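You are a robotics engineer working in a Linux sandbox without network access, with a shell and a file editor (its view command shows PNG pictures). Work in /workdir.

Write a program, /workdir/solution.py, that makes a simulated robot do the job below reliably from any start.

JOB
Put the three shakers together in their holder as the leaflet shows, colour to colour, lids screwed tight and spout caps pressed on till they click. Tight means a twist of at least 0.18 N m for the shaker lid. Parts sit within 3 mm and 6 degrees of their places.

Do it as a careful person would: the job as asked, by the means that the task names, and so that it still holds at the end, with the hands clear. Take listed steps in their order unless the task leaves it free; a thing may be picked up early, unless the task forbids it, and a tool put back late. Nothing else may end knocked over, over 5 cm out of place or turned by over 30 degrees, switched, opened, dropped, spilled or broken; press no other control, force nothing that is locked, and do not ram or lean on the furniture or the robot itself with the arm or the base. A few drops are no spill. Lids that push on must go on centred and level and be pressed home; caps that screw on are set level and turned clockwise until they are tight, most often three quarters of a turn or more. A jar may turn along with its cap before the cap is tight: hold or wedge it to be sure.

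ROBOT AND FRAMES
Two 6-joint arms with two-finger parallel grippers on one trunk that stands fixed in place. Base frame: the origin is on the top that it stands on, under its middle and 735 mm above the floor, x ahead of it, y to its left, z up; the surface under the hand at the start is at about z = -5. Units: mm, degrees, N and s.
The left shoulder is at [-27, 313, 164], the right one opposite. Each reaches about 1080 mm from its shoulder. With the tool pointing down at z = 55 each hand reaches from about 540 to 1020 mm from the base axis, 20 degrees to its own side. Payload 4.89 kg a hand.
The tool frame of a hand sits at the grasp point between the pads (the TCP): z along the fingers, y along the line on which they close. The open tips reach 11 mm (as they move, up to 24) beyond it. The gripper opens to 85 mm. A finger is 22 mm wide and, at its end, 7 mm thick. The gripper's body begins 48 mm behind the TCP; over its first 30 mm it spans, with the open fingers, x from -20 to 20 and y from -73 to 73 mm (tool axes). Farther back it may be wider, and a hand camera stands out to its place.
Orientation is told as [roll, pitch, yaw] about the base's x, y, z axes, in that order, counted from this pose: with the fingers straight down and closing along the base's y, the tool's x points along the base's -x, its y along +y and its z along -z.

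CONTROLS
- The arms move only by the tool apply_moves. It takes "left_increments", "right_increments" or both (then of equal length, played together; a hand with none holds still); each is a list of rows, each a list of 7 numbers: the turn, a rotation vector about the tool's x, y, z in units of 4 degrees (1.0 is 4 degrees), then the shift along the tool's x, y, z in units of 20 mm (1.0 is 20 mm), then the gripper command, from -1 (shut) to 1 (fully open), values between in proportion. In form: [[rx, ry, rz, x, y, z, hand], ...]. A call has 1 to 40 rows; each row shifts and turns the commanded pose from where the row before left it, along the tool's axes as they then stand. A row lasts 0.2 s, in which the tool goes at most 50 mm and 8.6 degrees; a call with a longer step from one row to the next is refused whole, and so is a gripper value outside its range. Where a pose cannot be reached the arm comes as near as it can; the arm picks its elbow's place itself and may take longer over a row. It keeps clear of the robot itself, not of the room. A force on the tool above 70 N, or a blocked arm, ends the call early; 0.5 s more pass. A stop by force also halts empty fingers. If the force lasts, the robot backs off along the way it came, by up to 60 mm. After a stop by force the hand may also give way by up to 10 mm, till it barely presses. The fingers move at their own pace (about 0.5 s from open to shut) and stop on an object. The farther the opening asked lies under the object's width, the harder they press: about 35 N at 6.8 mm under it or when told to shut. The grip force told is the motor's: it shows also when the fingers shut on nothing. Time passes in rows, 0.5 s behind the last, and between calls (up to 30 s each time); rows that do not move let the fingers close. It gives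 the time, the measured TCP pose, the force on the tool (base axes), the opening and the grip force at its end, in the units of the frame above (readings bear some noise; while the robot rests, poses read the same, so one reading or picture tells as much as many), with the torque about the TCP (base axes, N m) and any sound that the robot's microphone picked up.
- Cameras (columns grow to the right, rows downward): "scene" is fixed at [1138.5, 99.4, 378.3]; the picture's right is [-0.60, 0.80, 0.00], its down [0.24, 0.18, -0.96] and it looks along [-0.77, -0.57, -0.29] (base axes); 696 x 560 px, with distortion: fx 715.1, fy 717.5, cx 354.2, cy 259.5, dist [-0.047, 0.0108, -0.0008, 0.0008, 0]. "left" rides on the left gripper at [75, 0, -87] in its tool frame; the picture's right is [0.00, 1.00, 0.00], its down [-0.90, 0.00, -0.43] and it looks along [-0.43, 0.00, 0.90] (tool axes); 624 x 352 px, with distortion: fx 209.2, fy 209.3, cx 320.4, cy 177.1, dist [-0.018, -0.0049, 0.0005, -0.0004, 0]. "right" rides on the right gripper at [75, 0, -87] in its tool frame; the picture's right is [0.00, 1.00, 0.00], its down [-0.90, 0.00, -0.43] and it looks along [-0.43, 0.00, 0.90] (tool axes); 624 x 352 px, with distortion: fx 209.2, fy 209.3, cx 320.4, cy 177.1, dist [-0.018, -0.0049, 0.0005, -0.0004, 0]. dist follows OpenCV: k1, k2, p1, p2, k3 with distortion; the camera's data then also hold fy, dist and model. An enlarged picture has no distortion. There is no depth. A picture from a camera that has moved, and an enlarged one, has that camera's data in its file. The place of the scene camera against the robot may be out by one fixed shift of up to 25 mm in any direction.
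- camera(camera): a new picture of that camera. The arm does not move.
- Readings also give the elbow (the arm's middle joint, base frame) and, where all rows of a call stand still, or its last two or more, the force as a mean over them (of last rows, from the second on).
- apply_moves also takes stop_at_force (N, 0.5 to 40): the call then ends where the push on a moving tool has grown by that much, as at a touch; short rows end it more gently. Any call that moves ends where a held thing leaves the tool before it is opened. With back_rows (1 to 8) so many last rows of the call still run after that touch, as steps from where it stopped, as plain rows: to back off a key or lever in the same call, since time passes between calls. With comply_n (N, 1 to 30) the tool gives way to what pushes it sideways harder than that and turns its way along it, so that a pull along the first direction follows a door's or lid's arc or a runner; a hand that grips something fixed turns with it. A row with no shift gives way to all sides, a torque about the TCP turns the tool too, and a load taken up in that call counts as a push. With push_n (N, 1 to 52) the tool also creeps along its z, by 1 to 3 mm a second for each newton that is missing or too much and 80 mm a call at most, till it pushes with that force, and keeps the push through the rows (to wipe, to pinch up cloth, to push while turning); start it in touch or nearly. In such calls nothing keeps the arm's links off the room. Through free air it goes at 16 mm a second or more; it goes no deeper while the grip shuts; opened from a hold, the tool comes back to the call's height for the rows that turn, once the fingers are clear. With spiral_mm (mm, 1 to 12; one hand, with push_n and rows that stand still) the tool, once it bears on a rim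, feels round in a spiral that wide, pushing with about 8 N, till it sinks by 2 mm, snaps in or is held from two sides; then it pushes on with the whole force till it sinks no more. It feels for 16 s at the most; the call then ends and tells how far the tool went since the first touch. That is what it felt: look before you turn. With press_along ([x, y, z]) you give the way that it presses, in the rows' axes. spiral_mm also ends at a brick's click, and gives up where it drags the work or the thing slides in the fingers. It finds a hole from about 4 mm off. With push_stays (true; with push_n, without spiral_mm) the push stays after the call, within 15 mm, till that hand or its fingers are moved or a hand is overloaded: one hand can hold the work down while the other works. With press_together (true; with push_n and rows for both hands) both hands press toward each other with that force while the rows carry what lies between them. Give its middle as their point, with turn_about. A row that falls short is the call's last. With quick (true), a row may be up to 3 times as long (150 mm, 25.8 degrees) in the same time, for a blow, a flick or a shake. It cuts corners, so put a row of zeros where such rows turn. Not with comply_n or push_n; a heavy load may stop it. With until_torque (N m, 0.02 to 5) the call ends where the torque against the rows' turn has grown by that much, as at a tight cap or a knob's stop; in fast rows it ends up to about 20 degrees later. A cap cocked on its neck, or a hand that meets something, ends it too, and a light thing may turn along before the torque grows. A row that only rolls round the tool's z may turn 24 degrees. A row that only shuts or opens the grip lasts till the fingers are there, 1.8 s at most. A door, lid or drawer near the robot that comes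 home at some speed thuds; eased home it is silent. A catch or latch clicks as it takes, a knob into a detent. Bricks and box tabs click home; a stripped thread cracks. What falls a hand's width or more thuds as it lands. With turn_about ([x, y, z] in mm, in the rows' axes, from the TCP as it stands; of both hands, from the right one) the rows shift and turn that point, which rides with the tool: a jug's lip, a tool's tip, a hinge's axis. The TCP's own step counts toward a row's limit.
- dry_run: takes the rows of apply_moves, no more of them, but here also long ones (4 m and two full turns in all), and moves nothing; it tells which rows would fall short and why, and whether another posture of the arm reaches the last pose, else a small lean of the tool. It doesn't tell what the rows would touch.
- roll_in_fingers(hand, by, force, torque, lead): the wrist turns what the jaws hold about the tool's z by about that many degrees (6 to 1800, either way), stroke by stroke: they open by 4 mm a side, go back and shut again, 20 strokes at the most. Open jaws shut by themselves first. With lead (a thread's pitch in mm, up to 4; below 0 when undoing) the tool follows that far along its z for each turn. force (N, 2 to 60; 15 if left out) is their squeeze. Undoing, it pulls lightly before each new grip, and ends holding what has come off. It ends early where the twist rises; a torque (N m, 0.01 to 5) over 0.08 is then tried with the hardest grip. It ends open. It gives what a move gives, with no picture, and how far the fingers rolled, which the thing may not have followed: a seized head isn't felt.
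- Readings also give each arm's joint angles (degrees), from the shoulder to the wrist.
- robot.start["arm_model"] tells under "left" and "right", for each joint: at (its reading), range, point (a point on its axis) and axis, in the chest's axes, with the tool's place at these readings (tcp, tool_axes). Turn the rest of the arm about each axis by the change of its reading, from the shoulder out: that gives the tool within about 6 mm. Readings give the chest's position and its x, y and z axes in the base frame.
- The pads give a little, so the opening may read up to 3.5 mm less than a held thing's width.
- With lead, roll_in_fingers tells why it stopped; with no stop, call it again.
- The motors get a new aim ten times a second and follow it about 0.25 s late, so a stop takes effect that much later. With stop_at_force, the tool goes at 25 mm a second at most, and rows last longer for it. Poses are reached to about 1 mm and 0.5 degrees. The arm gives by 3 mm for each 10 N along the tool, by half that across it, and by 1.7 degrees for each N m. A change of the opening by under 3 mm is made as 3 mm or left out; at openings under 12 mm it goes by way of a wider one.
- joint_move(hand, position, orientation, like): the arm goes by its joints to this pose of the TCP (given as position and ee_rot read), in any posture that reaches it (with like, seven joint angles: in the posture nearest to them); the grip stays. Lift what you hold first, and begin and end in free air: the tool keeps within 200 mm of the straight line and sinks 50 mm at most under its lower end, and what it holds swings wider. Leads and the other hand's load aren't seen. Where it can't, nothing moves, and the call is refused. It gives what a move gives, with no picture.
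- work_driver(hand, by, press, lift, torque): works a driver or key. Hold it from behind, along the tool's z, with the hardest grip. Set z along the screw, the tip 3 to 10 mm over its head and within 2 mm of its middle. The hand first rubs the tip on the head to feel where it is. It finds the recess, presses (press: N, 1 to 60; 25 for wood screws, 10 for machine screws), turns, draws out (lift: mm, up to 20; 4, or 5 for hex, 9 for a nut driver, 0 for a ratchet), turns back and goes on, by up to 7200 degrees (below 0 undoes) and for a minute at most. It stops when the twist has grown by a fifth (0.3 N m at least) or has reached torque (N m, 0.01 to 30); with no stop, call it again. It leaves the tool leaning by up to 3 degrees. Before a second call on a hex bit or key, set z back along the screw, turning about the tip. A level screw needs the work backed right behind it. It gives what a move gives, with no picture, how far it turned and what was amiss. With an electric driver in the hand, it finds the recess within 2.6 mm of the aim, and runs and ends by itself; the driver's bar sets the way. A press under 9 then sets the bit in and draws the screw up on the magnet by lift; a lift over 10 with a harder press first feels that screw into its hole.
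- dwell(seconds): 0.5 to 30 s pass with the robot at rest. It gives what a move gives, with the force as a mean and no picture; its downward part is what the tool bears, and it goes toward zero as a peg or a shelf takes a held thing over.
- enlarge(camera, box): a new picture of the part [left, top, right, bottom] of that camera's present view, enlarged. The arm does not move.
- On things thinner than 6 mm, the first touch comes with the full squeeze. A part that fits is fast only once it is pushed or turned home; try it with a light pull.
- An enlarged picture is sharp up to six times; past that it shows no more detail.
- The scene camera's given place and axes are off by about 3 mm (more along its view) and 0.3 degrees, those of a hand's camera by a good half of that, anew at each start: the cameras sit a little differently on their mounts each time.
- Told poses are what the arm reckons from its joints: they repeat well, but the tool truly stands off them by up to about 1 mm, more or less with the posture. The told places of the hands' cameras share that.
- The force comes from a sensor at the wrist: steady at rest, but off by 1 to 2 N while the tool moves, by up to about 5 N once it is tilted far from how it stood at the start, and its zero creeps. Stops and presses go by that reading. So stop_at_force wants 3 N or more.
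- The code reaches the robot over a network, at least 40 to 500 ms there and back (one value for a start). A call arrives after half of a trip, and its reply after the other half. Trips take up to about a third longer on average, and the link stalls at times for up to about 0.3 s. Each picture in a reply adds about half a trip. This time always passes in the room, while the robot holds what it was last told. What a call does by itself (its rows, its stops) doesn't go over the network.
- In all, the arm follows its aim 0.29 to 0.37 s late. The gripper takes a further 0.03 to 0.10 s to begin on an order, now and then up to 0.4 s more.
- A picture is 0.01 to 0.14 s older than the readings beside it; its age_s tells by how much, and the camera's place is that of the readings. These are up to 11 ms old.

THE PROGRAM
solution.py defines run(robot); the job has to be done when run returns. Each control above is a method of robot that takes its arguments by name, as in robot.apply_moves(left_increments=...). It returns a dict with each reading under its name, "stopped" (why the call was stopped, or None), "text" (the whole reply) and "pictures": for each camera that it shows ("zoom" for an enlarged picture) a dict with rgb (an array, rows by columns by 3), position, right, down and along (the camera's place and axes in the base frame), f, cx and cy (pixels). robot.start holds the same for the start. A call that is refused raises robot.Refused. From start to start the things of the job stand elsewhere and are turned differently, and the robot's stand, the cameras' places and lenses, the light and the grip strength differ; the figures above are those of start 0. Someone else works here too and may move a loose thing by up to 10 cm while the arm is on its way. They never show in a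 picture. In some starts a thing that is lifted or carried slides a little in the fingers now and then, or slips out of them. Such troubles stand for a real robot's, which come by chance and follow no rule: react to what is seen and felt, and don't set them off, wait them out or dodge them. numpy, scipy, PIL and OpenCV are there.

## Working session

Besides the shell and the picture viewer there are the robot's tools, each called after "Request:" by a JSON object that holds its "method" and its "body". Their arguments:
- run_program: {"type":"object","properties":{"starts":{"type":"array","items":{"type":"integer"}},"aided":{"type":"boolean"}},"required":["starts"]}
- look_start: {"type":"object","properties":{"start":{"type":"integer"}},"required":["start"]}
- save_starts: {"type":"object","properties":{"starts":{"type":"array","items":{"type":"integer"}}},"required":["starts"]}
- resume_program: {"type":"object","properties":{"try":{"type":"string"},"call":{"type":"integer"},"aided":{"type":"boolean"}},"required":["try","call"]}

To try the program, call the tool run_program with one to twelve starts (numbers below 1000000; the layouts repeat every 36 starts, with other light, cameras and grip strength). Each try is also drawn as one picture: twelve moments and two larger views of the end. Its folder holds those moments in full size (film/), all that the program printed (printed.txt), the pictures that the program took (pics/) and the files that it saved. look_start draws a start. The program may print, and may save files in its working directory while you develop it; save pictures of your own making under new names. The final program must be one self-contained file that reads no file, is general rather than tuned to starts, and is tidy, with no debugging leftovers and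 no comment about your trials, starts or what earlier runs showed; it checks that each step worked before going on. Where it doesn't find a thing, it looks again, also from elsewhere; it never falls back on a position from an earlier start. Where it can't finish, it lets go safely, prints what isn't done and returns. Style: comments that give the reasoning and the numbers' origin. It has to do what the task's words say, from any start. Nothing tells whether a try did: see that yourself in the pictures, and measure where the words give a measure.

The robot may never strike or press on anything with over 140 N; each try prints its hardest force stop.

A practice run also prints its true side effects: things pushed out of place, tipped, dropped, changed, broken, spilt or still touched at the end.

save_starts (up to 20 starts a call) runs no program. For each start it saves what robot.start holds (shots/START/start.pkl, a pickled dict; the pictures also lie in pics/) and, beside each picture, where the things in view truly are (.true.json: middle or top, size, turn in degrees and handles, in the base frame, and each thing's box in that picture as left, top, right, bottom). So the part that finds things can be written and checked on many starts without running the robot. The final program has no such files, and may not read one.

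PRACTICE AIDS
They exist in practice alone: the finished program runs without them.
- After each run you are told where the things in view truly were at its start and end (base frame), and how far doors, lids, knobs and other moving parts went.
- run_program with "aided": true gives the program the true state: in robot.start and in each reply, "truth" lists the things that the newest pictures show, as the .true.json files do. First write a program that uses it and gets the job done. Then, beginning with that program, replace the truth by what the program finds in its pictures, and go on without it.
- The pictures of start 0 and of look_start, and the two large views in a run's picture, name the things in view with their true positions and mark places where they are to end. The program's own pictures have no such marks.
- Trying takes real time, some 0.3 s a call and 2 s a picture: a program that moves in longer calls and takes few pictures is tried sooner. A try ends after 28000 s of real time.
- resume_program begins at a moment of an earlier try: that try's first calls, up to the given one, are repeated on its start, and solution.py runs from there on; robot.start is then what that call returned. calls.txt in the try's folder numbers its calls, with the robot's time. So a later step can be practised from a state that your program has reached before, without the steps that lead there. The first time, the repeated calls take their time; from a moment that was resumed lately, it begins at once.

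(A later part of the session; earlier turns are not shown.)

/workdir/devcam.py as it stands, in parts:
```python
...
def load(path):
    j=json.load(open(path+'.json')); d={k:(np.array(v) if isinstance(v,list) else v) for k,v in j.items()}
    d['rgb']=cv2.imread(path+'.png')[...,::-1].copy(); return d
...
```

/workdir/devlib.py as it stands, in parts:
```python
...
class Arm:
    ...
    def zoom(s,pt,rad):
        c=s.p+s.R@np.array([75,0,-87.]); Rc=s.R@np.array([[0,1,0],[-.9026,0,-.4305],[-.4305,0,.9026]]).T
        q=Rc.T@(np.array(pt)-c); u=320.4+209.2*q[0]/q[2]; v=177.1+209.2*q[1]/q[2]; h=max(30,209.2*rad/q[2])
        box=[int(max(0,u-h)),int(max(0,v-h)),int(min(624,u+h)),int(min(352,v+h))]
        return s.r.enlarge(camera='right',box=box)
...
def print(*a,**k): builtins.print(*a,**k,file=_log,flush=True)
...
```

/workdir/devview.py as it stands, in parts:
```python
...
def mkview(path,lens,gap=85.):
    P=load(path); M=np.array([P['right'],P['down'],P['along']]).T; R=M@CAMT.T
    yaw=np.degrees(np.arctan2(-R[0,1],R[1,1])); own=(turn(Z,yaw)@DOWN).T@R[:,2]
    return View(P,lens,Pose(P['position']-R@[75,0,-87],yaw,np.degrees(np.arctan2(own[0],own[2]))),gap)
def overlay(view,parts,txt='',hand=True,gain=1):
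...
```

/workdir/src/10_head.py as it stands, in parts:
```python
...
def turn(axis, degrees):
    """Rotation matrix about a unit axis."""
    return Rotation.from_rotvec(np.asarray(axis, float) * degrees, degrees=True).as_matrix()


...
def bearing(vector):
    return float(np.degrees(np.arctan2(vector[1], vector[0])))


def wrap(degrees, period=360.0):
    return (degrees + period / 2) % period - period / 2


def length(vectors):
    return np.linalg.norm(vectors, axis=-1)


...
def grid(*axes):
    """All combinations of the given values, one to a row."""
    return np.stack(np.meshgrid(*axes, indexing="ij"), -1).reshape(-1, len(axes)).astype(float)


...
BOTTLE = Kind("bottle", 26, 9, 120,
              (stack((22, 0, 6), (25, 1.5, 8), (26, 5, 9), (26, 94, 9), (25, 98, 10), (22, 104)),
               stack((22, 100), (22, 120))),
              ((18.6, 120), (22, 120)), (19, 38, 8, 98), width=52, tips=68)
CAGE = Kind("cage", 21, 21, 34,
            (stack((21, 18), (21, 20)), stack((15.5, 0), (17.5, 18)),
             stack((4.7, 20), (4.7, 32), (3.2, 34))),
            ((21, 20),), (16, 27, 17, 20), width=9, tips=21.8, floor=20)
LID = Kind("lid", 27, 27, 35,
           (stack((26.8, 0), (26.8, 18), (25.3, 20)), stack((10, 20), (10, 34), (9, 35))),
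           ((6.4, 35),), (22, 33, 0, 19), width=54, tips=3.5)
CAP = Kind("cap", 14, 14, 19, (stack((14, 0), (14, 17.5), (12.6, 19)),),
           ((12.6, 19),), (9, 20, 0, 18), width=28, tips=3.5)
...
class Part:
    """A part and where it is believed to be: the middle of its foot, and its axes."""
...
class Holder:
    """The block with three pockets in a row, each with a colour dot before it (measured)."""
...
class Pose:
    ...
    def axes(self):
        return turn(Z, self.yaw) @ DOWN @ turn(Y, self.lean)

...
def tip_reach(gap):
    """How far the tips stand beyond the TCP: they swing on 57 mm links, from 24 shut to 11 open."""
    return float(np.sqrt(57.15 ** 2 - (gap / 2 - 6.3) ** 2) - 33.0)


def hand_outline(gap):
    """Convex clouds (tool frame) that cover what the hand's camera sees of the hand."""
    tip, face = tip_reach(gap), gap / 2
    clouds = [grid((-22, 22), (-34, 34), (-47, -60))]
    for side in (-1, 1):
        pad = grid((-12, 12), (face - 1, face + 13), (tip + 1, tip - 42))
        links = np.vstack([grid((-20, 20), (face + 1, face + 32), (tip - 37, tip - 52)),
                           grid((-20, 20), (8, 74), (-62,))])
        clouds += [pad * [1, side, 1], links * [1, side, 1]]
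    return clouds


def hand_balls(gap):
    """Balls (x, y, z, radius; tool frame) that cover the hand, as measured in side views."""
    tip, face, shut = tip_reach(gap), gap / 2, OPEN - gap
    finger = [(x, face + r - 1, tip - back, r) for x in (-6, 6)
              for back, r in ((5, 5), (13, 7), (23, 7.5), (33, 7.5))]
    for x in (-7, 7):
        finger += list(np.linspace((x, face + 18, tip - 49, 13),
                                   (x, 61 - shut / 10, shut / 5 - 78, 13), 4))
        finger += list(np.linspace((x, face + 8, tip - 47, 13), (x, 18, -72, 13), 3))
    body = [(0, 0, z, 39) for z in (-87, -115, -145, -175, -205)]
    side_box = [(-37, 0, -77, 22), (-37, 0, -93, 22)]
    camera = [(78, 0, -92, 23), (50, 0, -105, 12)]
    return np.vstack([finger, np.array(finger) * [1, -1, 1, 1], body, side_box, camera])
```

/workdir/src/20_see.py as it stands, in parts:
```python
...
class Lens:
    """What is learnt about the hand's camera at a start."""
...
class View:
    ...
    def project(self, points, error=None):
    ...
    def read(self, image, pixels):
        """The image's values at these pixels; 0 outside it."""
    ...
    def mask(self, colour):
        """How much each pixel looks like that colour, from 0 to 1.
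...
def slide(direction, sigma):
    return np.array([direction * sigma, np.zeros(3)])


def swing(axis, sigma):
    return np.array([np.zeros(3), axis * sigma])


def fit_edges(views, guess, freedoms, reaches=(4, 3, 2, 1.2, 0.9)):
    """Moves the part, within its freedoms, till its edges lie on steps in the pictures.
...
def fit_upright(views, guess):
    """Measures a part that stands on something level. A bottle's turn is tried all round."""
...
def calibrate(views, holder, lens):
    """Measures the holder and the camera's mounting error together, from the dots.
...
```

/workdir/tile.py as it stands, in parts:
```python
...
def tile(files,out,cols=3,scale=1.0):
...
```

```bash
cd /workdir && cat devcam.py tile.py; ls runs/005_start0/pics/*.png runs/009_start0/pics/*.png runs/010_start0/pics/*.png runs/011_start0/pics/*.png | xargs -n1 basename | tr '\n' ' '; python3 -c "
import json
T=json.load(open('truth.json'))
for t in T['0']: print(t)
"
```

```text
import numpy as np, cv2, json
def load(path):
    j=json.load(open(path+'.json')); d={k:(np.array(v) if isinstance(v,list) else v) for k,v in j.items()}
    d['rgb']=cv2.imread(path+'.png')[...,::-1].copy(); return d
def proj(P,X):
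    q=(np.asarray(X,float)-P['position'])@np.array([P['right'],P['down'],P['along']]).T
    x,y=q[...,0]/q[...,2],q[...,1]/q[...,2]
    if 'dist' in P:
        k1,k2,p1,p2,k3=P['dist']; r2=x*x+y*y; s=1+r2*(k1+r2*(k2+r2*k3))
        x,y=x*s+2*p1*x*y+p2*(r2+2*x*x),y*s+p1*(r2+2*y*y)+2*p2*x*y
    return np.stack([P['cx']+P['f']*x,P['cy']+P.get('fy',P['f'])*y],-1)
def rect(P,o,ax,ay,w,h,s,grid=10):
    u,v=np.meshgrid(np.arange(-w*s,w*s+1)/s,np.arange(-h*s,h*s+1)/s)
    X=np.array(o,float)+u[...,None]*np.array(ax,float)+v[...,None]*np.array(ay,float)
    uv=proj(P,X).astype(np.float32)
    im=cv2.remap(P['rgb'][...,::-1].copy(),uv[...,0],uv[...,1],cv2.INTER_LINEAR)
    if grid:
        ov=im.copy()
        for k in range(-200,201,grid):
            c=(0,0,255) if k==0 else (255,255,255)
            cv2.line(ov,(int((w+k)*s),0),(int((w+k)*s),9999),c,1);cv2.line(ov,(0,int((h+k)*s)),(9999,int((h+k)*s)),c,1)
        im=cv2.addWeighted(im,.7,ov,.3,0)
    return im
def ray(P,uv):
    d=P['right']*(uv[0]-P['cx'])/P['f']+P['down']*(uv[1]-P['cy'])/P.get('fy',P['f'])+P['along']; return d/np.linalg.norm(d)
def tri(obs):
    A=np.zeros((3,3));b=np.zeros(3)
    for P,uv in obs:
        d=ray(P,uv);M=np.eye(3)-np.outer(d,d);A+=M;b+=M@P['position']
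    return np.linalg.solve(A,b)
import sys, numpy as np, cv2
def tile(files,out,cols=3,scale=1.0):
    ims=[cv2.imread(f) if isinstance(f,str) else f for f in files]
    if scale!=1: ims=[cv2.resize(i,None,fx=scale,fy=scale,interpolation=cv2.INTER_AREA) for i in ims]
    for i,f in zip(ims,files):
        if isinstance(f,str): cv2.putText(i,f.split('/')[-1][:-4],(4,14),0,.5,(0,255,255),1)
    H=max(i.shape[0] for i in ims);W=max(i.shape[1] for i in ims)
    ims=[np.pad(i,((0,H-i.shape[0]),(0,W-i.shape[1]),(0,0))) for i in ims]
    while len(ims)%cols: ims.append(np.zeros_like(ims[0]))
    cv2.imwrite(out,np.vstack([np.hstack(ims[k:k+cols]) for k in range(0,len(ims),cols)]))
if __name__=='__main__':
    tile(sys.argv[4:],sys.argv[1],int(sys.argv[2]),float(sys.argv[3]))
000_left.png 000_right.png 000_scene.png 002_right.png 004_zoom.png 006_zoom.png 009_zoom.png 011_right.png 012_zoom.png 016_zoom.png 018_zoom.png 021_zoom.png 022_zoom.png 025_zoom.png 028_zoom.png 030_zoom.png 032_zoom.png 035_zoom.png 000_left.png 000_right.png 000_scene.png 015_zoom.png 018_zoom.png 022_zoom.png 025_zoom.png 029_zoom.png 033_zoom.png 037_zoom.png 041_zoom.png 045_zoom.png 048_zoom.png 000_left.png 000_right.png 000_scene.png 008_zoom.png 013_zoom.png 021_zoom.png 024_zoom.png 027_zoom.png 036_zoom.png 040_zoom.png 042_zoom.png 048_zoom.png 049_zoom.png 051_zoom.png 055_zoom.png 067_zoom.png 069_zoom.png 073_zoom.png 075_zoom.png 084_zoom.png 122_zoom.png 131_zoom.png 135_zoom.png 137_zoom.png 140_zoom.png 141_zoom.png 143_zoom.png 149_zoom.png 152_zoom.png 153_zoom.png {'name': 'shaker bottle', 'centre': [300.0, -550.0, 55.0], 'size': [52.0, 52.0, 120.0], 'yaw': 122.0, 'tilt': 0, 'foot_top_z': [-5.0, 115.0], 'box': [-34, -33, 70, 72]}
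{'name': 'mixing cage', 'centre': [360.0, -320.0, 12.0], 'size': [42.0, 42.0, 34.0], 'yaw': -168.0, 'tilt': 0, 'foot_top_z': [-5.0, 29.0], 'box': [162, 40, 192, 71]}
{'name': 'shaker bottle', 'centre': [503.0, -293.0, 55.0], 'size': [52.0, 52.0, 120.0], 'yaw': 82.0, 'tilt': 0, 'foot_top_z': [-5.0, 115.0], 'box': [163, 124, 228, 175]}
{'name': 'mixing cage', 'centre': [555.0, -377.0, 12.0], 'size': [42.0, 42.0, 34.0], 'yaw': 172.0, 'tilt': 0, 'foot_top_z': [-5.0, 29.0], 'box': [164, 162, 183, 177]}
{'name': 'shaker bottle', 'centre': [273.0, -235.0, 55.0], 'size': [52.0, 52.0, 120.0], 'yaw': -76.0, 'tilt': 0, 'foot_top_z': [-5.0, 115.0], 'box': [150, -81, 245, 16]}
{'name': 'mixing cage', 'centre': [412.0, -395.0, 12.0], 'size': [42.0, 42.0, 34.0], 'yaw': -5.0, 'tilt': 0, 'foot_top_z': [-5.0, 29.0], 'box': [128, 77, 158, 104]}
{'name': 'shaker lid', 'centre': [739.0, -541.0, 13.0], 'size': [54.0, 54.0, 35.0], 'yaw': 70.0, 'tilt': 0, 'foot_top_z': [-5.0, 30.0], 'box': [120, 223, 149, 245]}
{'name': 'spout cap', 'centre': [694.0, -277.0, 5.0], 'size': [28.0, 28.0, 19.0], 'yaw': 10.0, 'tilt': 0, 'foot_top_z': [-5.0, 14.0]}
{'name': 'shaker lid', 'centre': [284.0, -400.0, 13.0], 'size': [54.0, 54.0, 35.0], 'yaw': 70.0, 'tilt': 0, 'foot_top_z': [-5.0, 30.0], 'box': [93, -22, 141, 26]}
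{'name': 'spout cap', 'centre': [651.0, -357.0, 5.0], 'size': [28.0, 28.0, 19.0], 'yaw': 43.0, 'tilt': 0, 'foot_top_z': [-5.0, 14.0], 'box': [190, 197, 207, 212]}
{'name': 'shaker lid', 'centre': [727.0, -429.0, 13.0], 'size': [54.0, 54.0, 35.0], 'yaw': 167.0, 'tilt': 0, 'foot_top_z': [-5.0, 30.0], 'box': [164, 220, 191, 242]}
{'name': 'spout cap', 'centre': [317.0, -471.0, 5.0], 'size': [28.0, 28.0, 19.0], 'yaw': 137.0, 'tilt': 0, 'foot_top_z': [-5.0, 14.0], 'box': [69, 17, 98, 42]}
{'name': 'leaflet', 'centre': [504.0, -717.0, 128.0], 'size': [420.0, 193.0, 265.0], 'yaw': -176.0, 'tilt': 0, 'foot_top_z': [-5.0, 260.0], 'box': [-29, -7, 112, 333]}
{'name': 'whisk', 'centre': [853.0, -525.0, 59.0], 'size': [30.0, 30.0, 112.0], 'yaw': -180.0, 'tilt': 0, 'foot_top_z': [3.0, 115.0]}
{'name': 'post sleeve', 'centre': [853.0, -475.0, 60.0], 'size': [18.0, 17.0, 114.0], 'yaw': -180.0, 'tilt': 0, 'foot_top_z': [3.0, 117.0]}
{'name': 'post sleeve', 'centre': [853.0, -425.0, 60.0], 'size': [18.0, 17.0, 114.0], 'yaw': -180.0, 'tilt': 0, 'foot_top_z': [3.0, 117.0]}
```

```bash
cd /workdir && for r in 005 009 010 011; do echo == $r; cut -c1-110 runs/${r}_start0/calls.txt | grep -E "enlarge|camera" | head -40; done; cat runs/010_start0/pics/008*.json
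```

```text
== 005
2 1.3 s camera
4 2.6 s enlarge
6 4.6 s enlarge
8 6.0 s enlarge
10 9.9 s camera
11 10.0 s enlarge
14 15.4 s enlarge
16 16.8 s enlarge
18 18.7 s enlarge
19 18.8 s enlarge
22 22.0 s enlarge
24 24.6 s enlarge
26 26.1 s enlarge
28 27.4 s enlarge
30 30.6 s enlarge
== 009
13 11.8 s enlarge
16 15.7 s enlarge
19 21.9 s enlarge
22 25.9 s enlarge
25 32.1 s enlarge
28 38.3 s enlarge
31 44.5 s enlarge
35 47.9 s enlarge
38 49.9 s enlarge
41 51.9 s enlarge
== 010
7 7.4 s enlarge
11 13.4 s enlarge
18 20.2 s enlarge
20 22.0 s enlarge
23 24.0 s enlarge
31 31.8 s enlarge
34 34.2 s enlarge
36 35.8 s enlarge
41 40.0 s enlarge
42 40.1 s enlarge
44 42.3 s enlarge
47 44.3 s enlarge
57 56.4 s enlarge
59 58.0 s enlarge
62 61.9 s enlarge
64 64.5 s enlarge
71 72.2 s enlarge
== 011
7 7.4 s enlarge
11 13.4 s enlarge
18 20.2 s enlarge
20 22.0 s enlarge
23 24.0 s enlarge
31 31.8 s enlarge
34 34.2 s enlarge
36 35.8 s enlarge
41 40.0 s enlarge
42 40.1 s enlarge
44 42.3 s enlarge
47 44.3 s enlarge
57 56.4 s enlarge
59 58.0 s enlarge
62 61.9 s enlarge
64 64.5 s enlarge
99 140.4 s enlarge
107 152.4 s enlarge
110 156.4 s enlarge
112 157.9 s enlarge
115 160.7 s enlarge
116 160.8 s enlarge
118 162.9 s enlarge
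123 170.4 s enlarge
126 172.9 s enlarge
127 173.0 s enlarge
{"position": [429.5, -281.4, 236.6], "right": [0.1447, 0.9895, 0.0001], "down": [0.8939, -0.1308, 0.4286], "along": [0.4242, -0.0619, -0.9035], "f": 313.4, "cx": 312.3, "cy": 116.7, "age_s": 0.038}
```

```bash
cd /workdir && cat > t2.py <<'E'
from devview import *
import time
T=json.load(open('truth.json'))['0']
lens=Lens(np.array([-.08,.05]),np.array([-.07,1.31,2.01,.047,-.026,-.138]))
N={'shaker bottle':BOTTLE,'mixing cage':CAGE,'shaker lid':LID,'spout cap':CAP}
ims=[]
for f,gap,kind in (('005_start0/pics/016_zoom',85,CAGE),('005_start0/pics/018_zoom',85,CAP),('005_start0/pics/021_zoom',85,LID),('005_start0/pics/025_zoom',85,BOTTLE),('010_start0/pics/008_zoom',72,BOTTLE),('010_start0/pics/036_zoom',30,CAGE)):
    v=mkview('runs/'+f,lens,gap)
    c=min((t for t in T if N.get(t['name']) is kind),key=lambda t:length(v.project(np.array(t['centre']))-np.array(v.rgb.shape[1::-1])/2))
    foot=np.array([*c['centre'][:2],-5.])
    px=v.project(foot+Z*kind.blob[3]*.8+[kind.radius*.6,0,0])
    col=max(COLOURS,key=lambda k:v.read(v.mask(k),px[None])[0]) if kind is not CAGE else 'white'
    t0=time.time()
    p,m=fit_upright([v],Part(kind,col,foot+[3,-3,0]))
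    print(f,col,(p.foot-foot).round(2),round(wrap(bearing(p.axes[:,0])-c['yaw'],90),1),round(m,2),v.hand.at.round(),round(time.time()-t0,2))
    ims.append(overlay(v,[p],f[-8:]))
tile(ims,'view/a.png',2)
E
python3 t2.py
```

```text
005_start0/pics/016_zoom white [0.26 1.14 0.  ] 8.0 1.0 [ 630. -376.   71.] 0.06
005_start0/pics/018_zoom green [0.28 1.37 0.  ] -43.0 1.0 [ 726. -356.   69.] 0.02
005_start0/pics/021_zoom blue [-0.18  0.74  0.  ] 13.0 0.75 [ 727. -428.   71.] 0.02
005_start0/pics/025_zoom green [ 0.75  1.77 -0.  ] 0.1 0.96 [ 578. -293.  170.] 0.12
010_start0/pics/008_zoom green [0.5  1.63 0.  ] 0.5 0.92 [ 504. -292.  149.] 0.11
010_start0/pics/036_zoom white [0.32 0.76 0.  ] 8.0 0.95 [ 555. -375.   60.] 0.04
```

View /workdir/view/a.png

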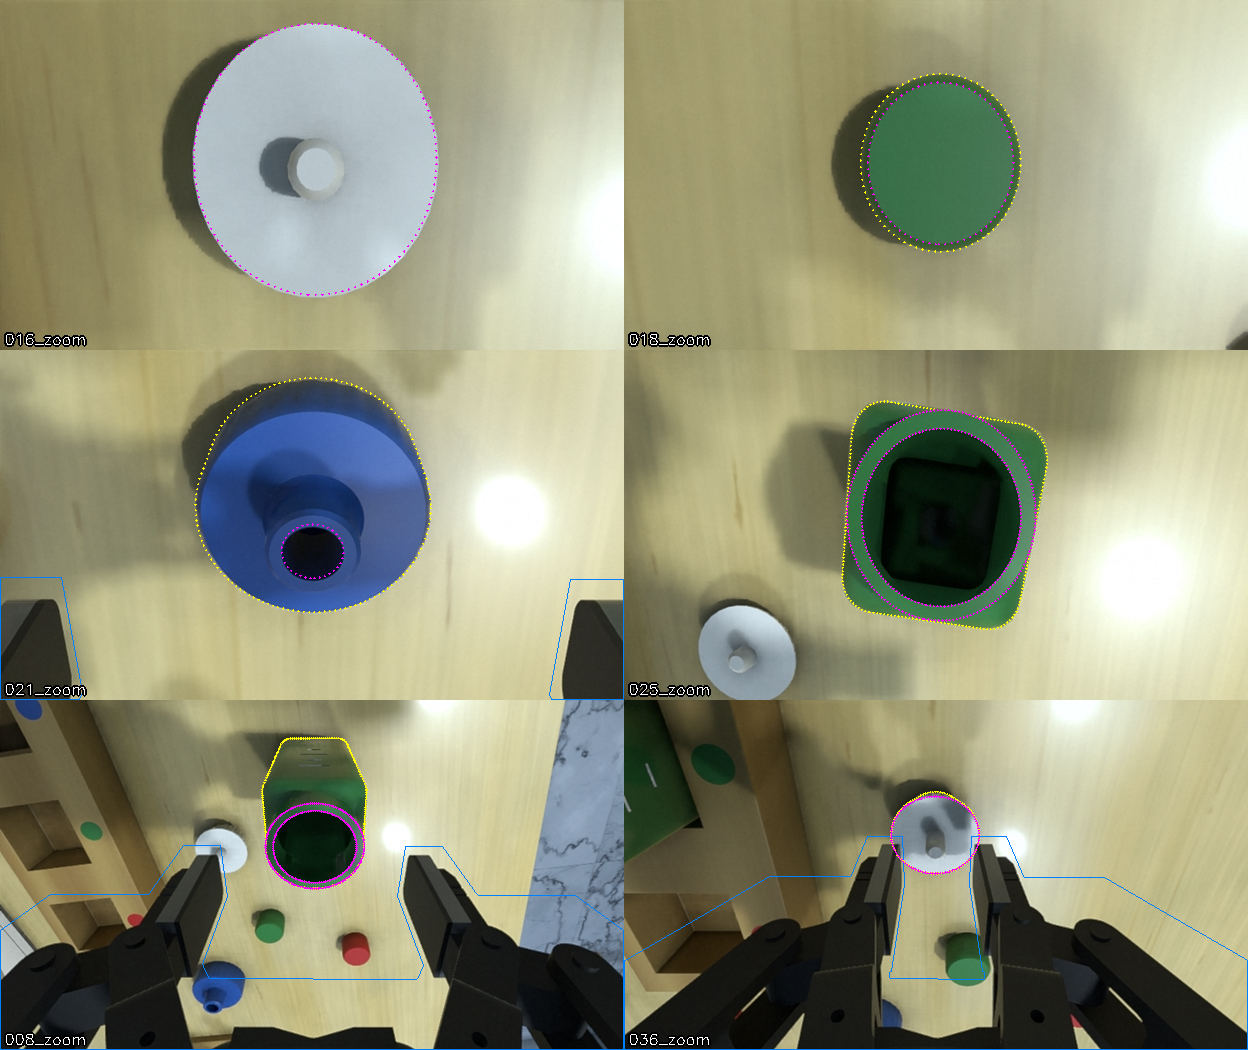

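```bash
cd /workdir && python3 tile.py view/a.png 3 1 runs/010_start0/pics/{013,024,027,042,048,055,069,073,122}_zoom.png runs/010_start0/pics/{135,143,152}_zoom.png; ls runs/011_start0/pics | head -40 | tr '\n' ' '
```

```text
122_zoom.json 122_zoom.png 131_zoom.json 131_zoom.png 135_zoom.json 135_zoom.png 137_zoom.json 137_zoom.png 140_zoom.json 140_zoom.png 141_zoom.json 141_zoom.png 143_zoom.json 143_zoom.png 149_zoom.json 149_zoom.png 152_zoom.json 152_zoom.png 153_zoom.json 153_zoom.png [ WARN:0@0.074] global loadsave.cpp:275 findDecoder imread_('runs/010_start0/pics/122_zoom.png'): can't open/read file: check file path/integrity
[ WARN:0@0.074] global loadsave.cpp:275 findDecoder imread_('runs/010_start0/pics/135_zoom.png'): can't open/read file: check file path/integrity
[ WARN:0@0.074] global loadsave.cpp:275 findDecoder imread_('runs/010_start0/pics/143_zoom.png'): can't open/read file: check file path/integrity
[ WARN:0@0.074] global loadsave.cpp:275 findDecoder imread_('runs/010_start0/pics/152_zoom.png'): can't open/read file: check file path/integrity
Traceback (most recent call last):
  File "/workdir/tile.py", line 12, in <module>
    tile(sys.argv[4:],sys.argv[1],int(sys.argv[2]),float(sys.argv[3]))
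    ~~~~^^^^^^^^^^^^^^^^^^^^^^^^^^^^^^^^^^^^^^^^^^^^^^^^^^^^^^^^^^^^^^
  File "/workdir/tile.py", line 7, in tile
    H=max(i.shape[0] for i in ims);W=max(i.shape[1] for i in ims)
  File "/workdir/tile.py", line 7, in <genexpr>
    H=max(i.shape[0] for i in ims);W=max(i.shape[1] for i in ims)
          ^^^^^^^
AttributeError: 'NoneType' object has no attribute 'shape'
```

View /workdir/view/a.png

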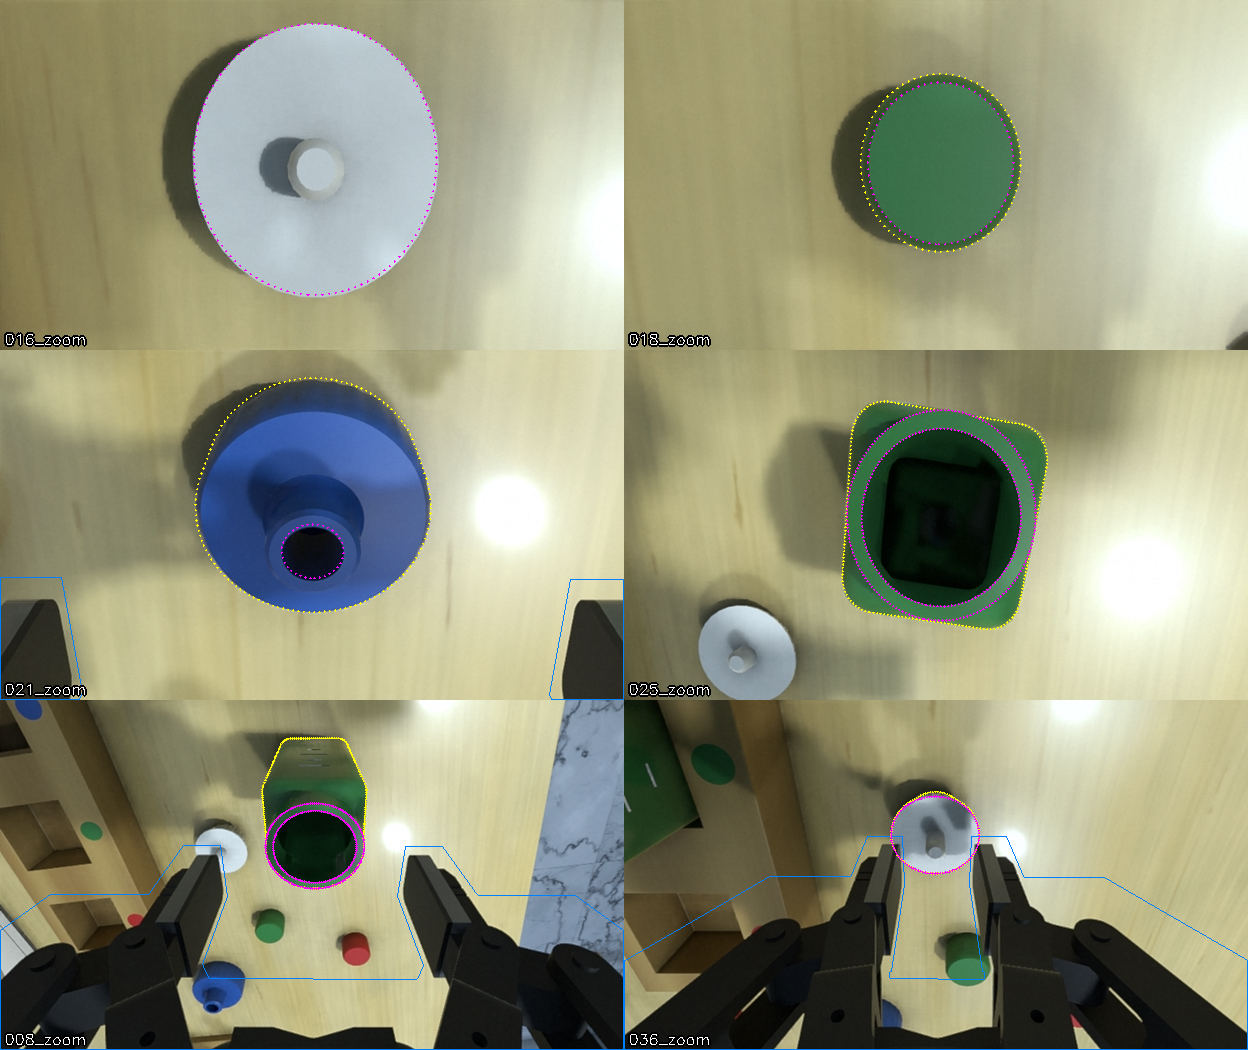

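```bash
cd /workdir && python3 tile.py view/a.png 3 .85 runs/010_start0/pics/{013,024,027,042,048,055,069,073}_zoom.png runs/011_start0/pics/{122,135,143,152}_zoom.png
```

```text
(no output)
```

View /workdir/view/a.png

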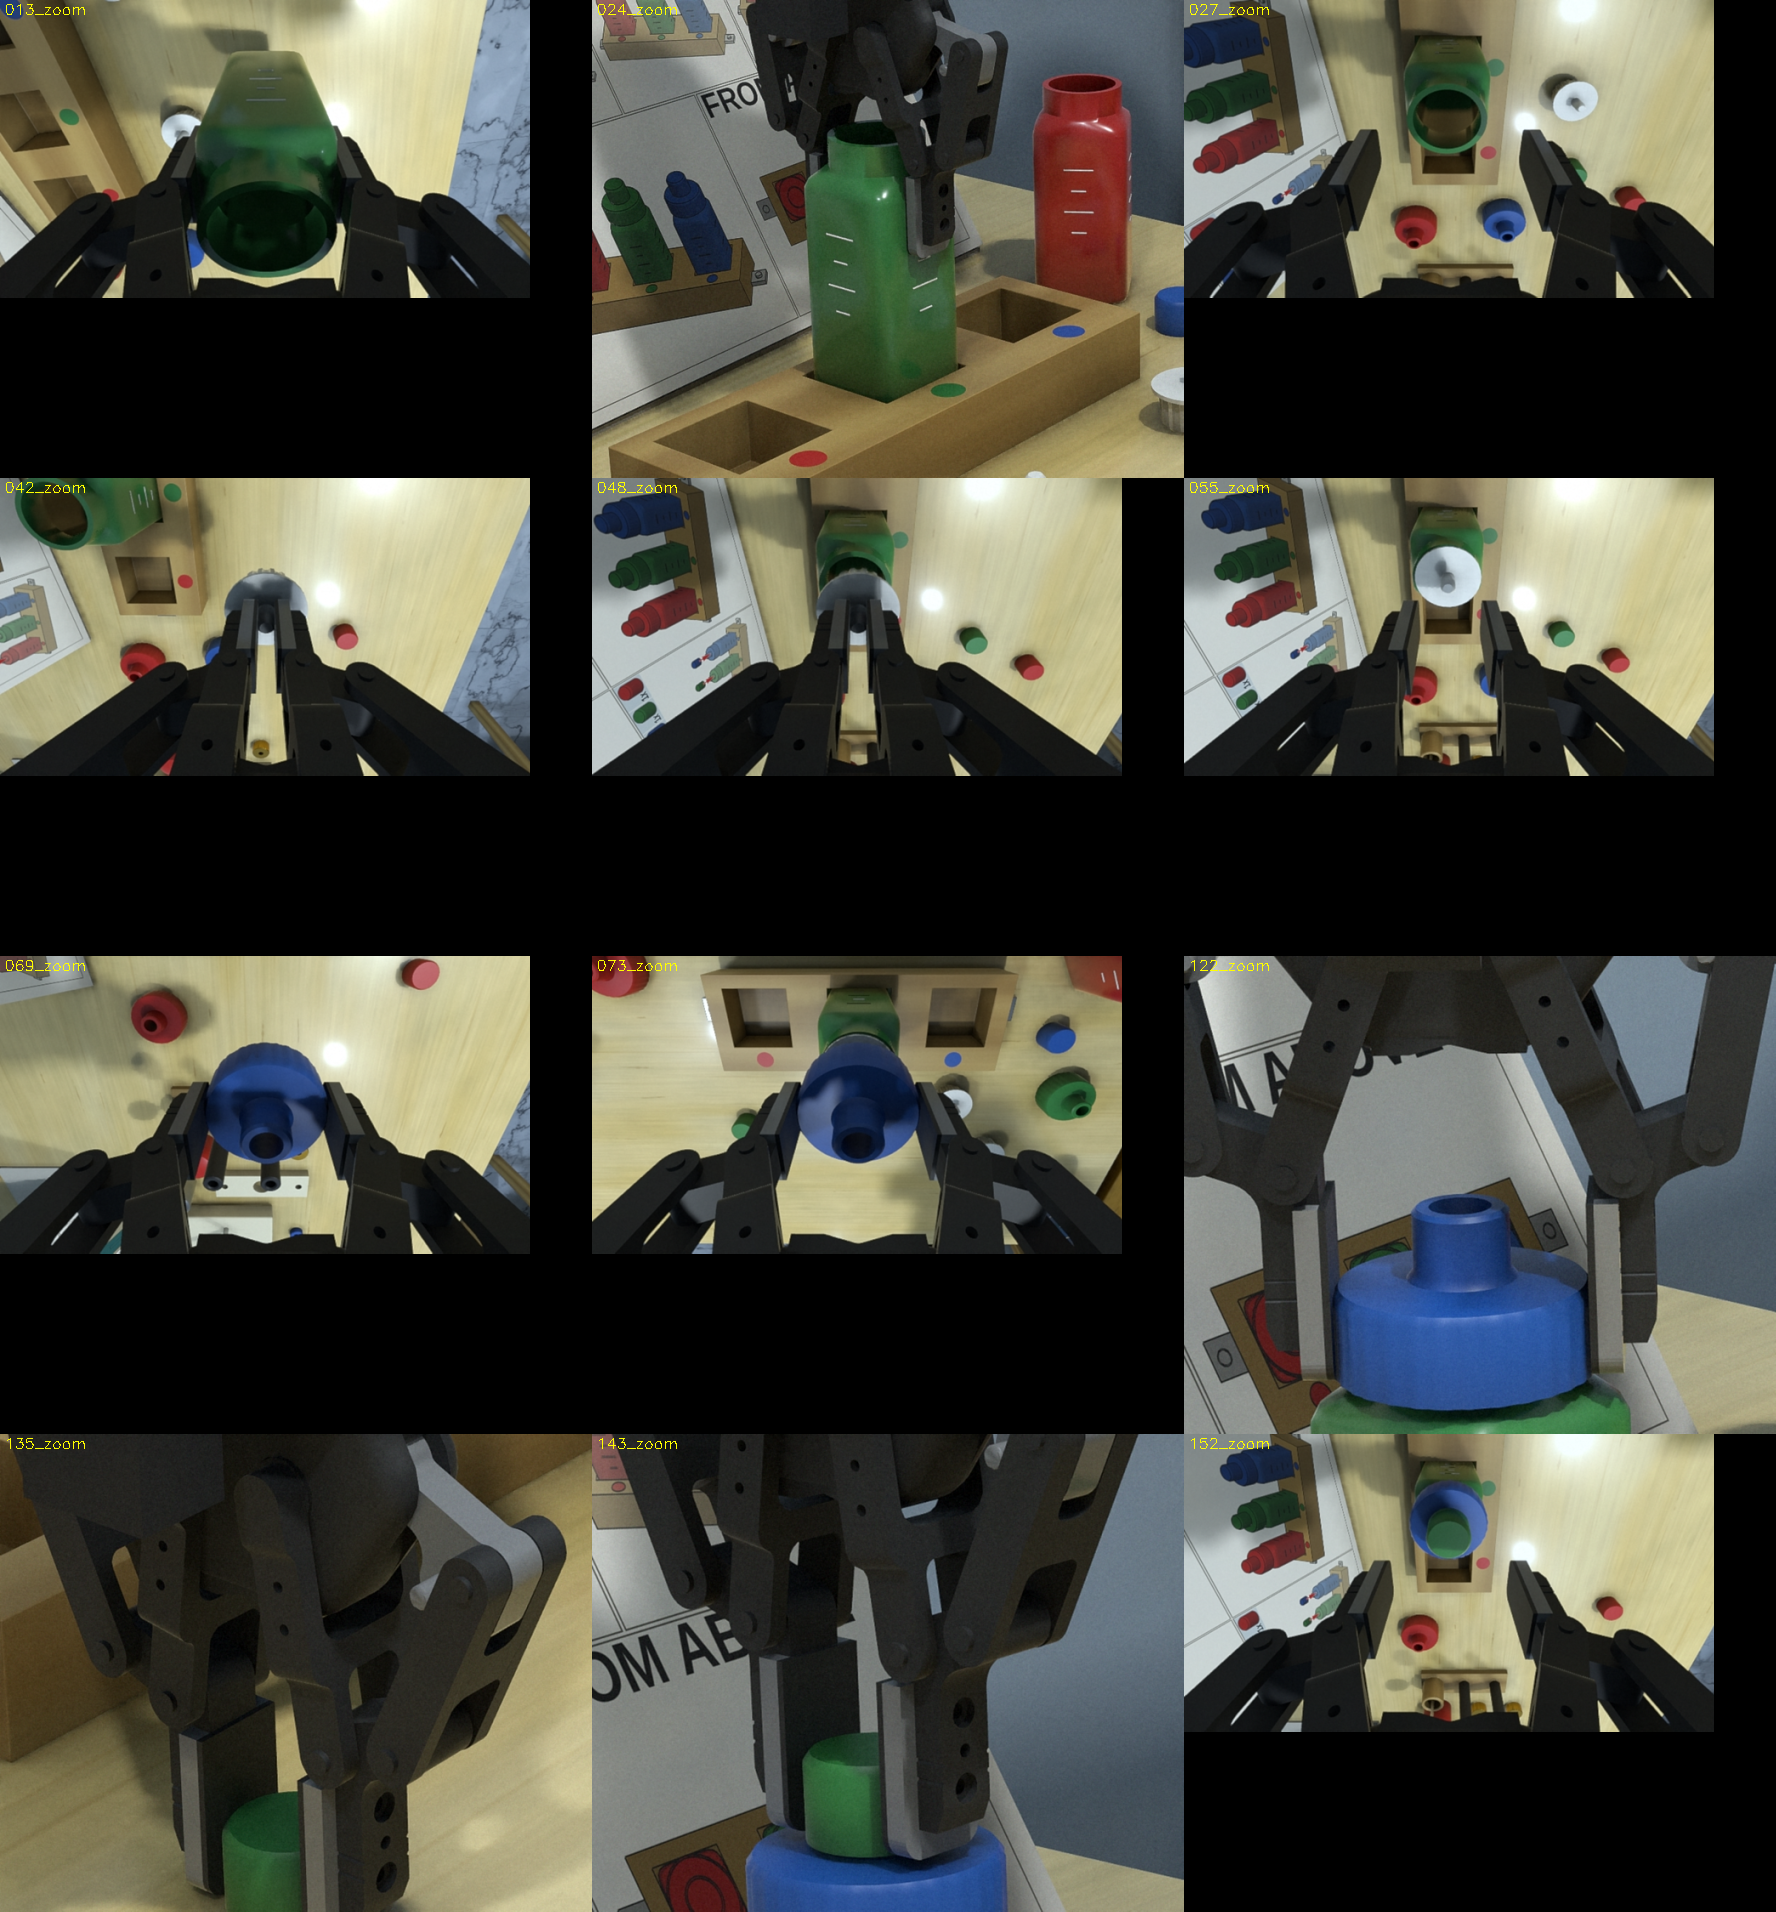

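```bash
cd /workdir && python3 - <<'E'
import re
s=open('src/10_head.py').read()
a=s.index('def hand_outline'); b=s.index('def hand_balls')
s=s[:a]+'''def hand_outline(gap):
    """Convex clouds (tool frame) that cover what the hand's camera sees of the hand."""
    tip, face = tip_reach(gap), gap / 2
    clouds = [grid((-22, 22), (-30, 30), (-61, -70))]
    for side in (-1, 1):
        pad = grid((-10, 11), (face, face + 11), (tip - 0.5, tip - 39))
        knuckle = grid((-10, 17), (face + 6, face + 31), (tip - 39, tip - 50))
        links = np.vstack([knuckle, grid((-10, 19), (9, 70), (-72,))])
        clouds += [pad * [1, side, 1], links * [1, side, 1]]
    return clouds


'''+s[b:]
open('src/10_head.py','w').write(s)
E
cat > t3.py <<'E'
from devview import *
lens=Lens(np.array([-.08,.05]),np.array([-.07,1.31,2.01,.047,-.026,-.138]))
ims=[]
for f,gap,kind,col,tz in (('010_start0/pics/013_zoom',52,BOTTLE,'green',90),('010_start0/pics/042_zoom',8.8,CAGE,'white',48),('010_start0/pics/048_zoom',8.8,CAGE,'white',48),('010_start0/pics/069_zoom',54,LID,'blue',24),('010_start0/pics/073_zoom',54,LID,'blue',24),('011_start0/pics/137_zoom',27.6,CAP,'green',25),('011_start0/pics/141_zoom',27.6,CAP,'green',25),('010_start0/pics/008_zoom',72,None,0,0),('008_start0/pics/'+sorted(glob.glob('runs/008_start0/pics/*right.png'))[2].split('/')[-1][:-4],85,None,0,0)):
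    v=mkview('runs/'+f,lens,gap)
    if kind is None or 'scene' in str(v.picture.get('camera','')): ims.append(overlay(v,[],f[-8:],gain=1.5)); continue
    h=v.hand; g=Part(kind,col,h.at-Z*tz,turn(Z,h.yaw))
    x,y,z=h.axes.T
    p,m=fit_edges([v],g,[slide(x,3),slide(y,1),slide(z,5),swing(y,6)])
    print(f,((p.foot-h.at)@h.axes).round(2),tz,'pitch',round(np.degrees(np.arcsin(p.axes[:,2]@x)),2),round(m,2))
    ims.append(overlay(v,[p],f[-8:],gain=1.5))
tile(ims,'view/a.png',3)
V=[mkview(f[:-4],Lens(lens.white)) for f in sorted(glob.glob('runs/009_start0/pics/*zoom.png'))]
print([(v.hand.at.round(),round(v.hand.yaw)) for v in V])
L=Lens(lens.white)
for v in V: v.lens=L
print(calibrate(V[:7],Holder(np.array([518,-456,31.]),1,('blue','green','red')),L),L.error.round(2))
E
python3 t3.py
```

```text
010_start0/pics/013_zoom [-0.86  0.17 91.59] 90 pitch -0.21 0.9
010_start0/pics/042_zoom [-8.10e-01  2.00e-02  4.82e+01] 48 pitch 1.22 0.89
010_start0/pics/048_zoom [-0.06  0.17 47.27] 48 pitch 0.79 0.89
010_start0/pics/069_zoom [-0.17  0.13 25.13] 24 pitch -1.11 1.0
010_start0/pics/073_zoom [ 0.12  0.07 25.01] 24 pitch -1.4 0.98
011_start0/pics/137_zoom [-0.72  0.14 26.04] 25 pitch -0.61 0.97
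011_start0/pics/141_zoom [-24.73   0.    -3.66] 25 pitch 81.59 0.0
[(array([ 515., -479.,  140.]), 0), (array([ 515., -480.,  141.]), 90), (array([ 514., -480.,  140.]), -90), (array([ 515., -478.,  140.]), -180), (array([ 514., -479.,   70.]), 0), (array([ 514., -478.,   70.]), 180), (array([ 515., -479.,  261.]), 0), (array([ 467., -490.,   59.]), 0), (array([ 554., -489.,   61.]), 0), (array([ 642., -490.,   60.]), 0)]
(Holder(dot=array([ 515.39112124, -459.06321519,   31.        ]), yaw=np.float64(-0.034658702209199754), order=('blue', 'green', 'red')), 0.12430189796840159) [-0.02  1.3   2.09  0.06 -0.05 -0.03]
```

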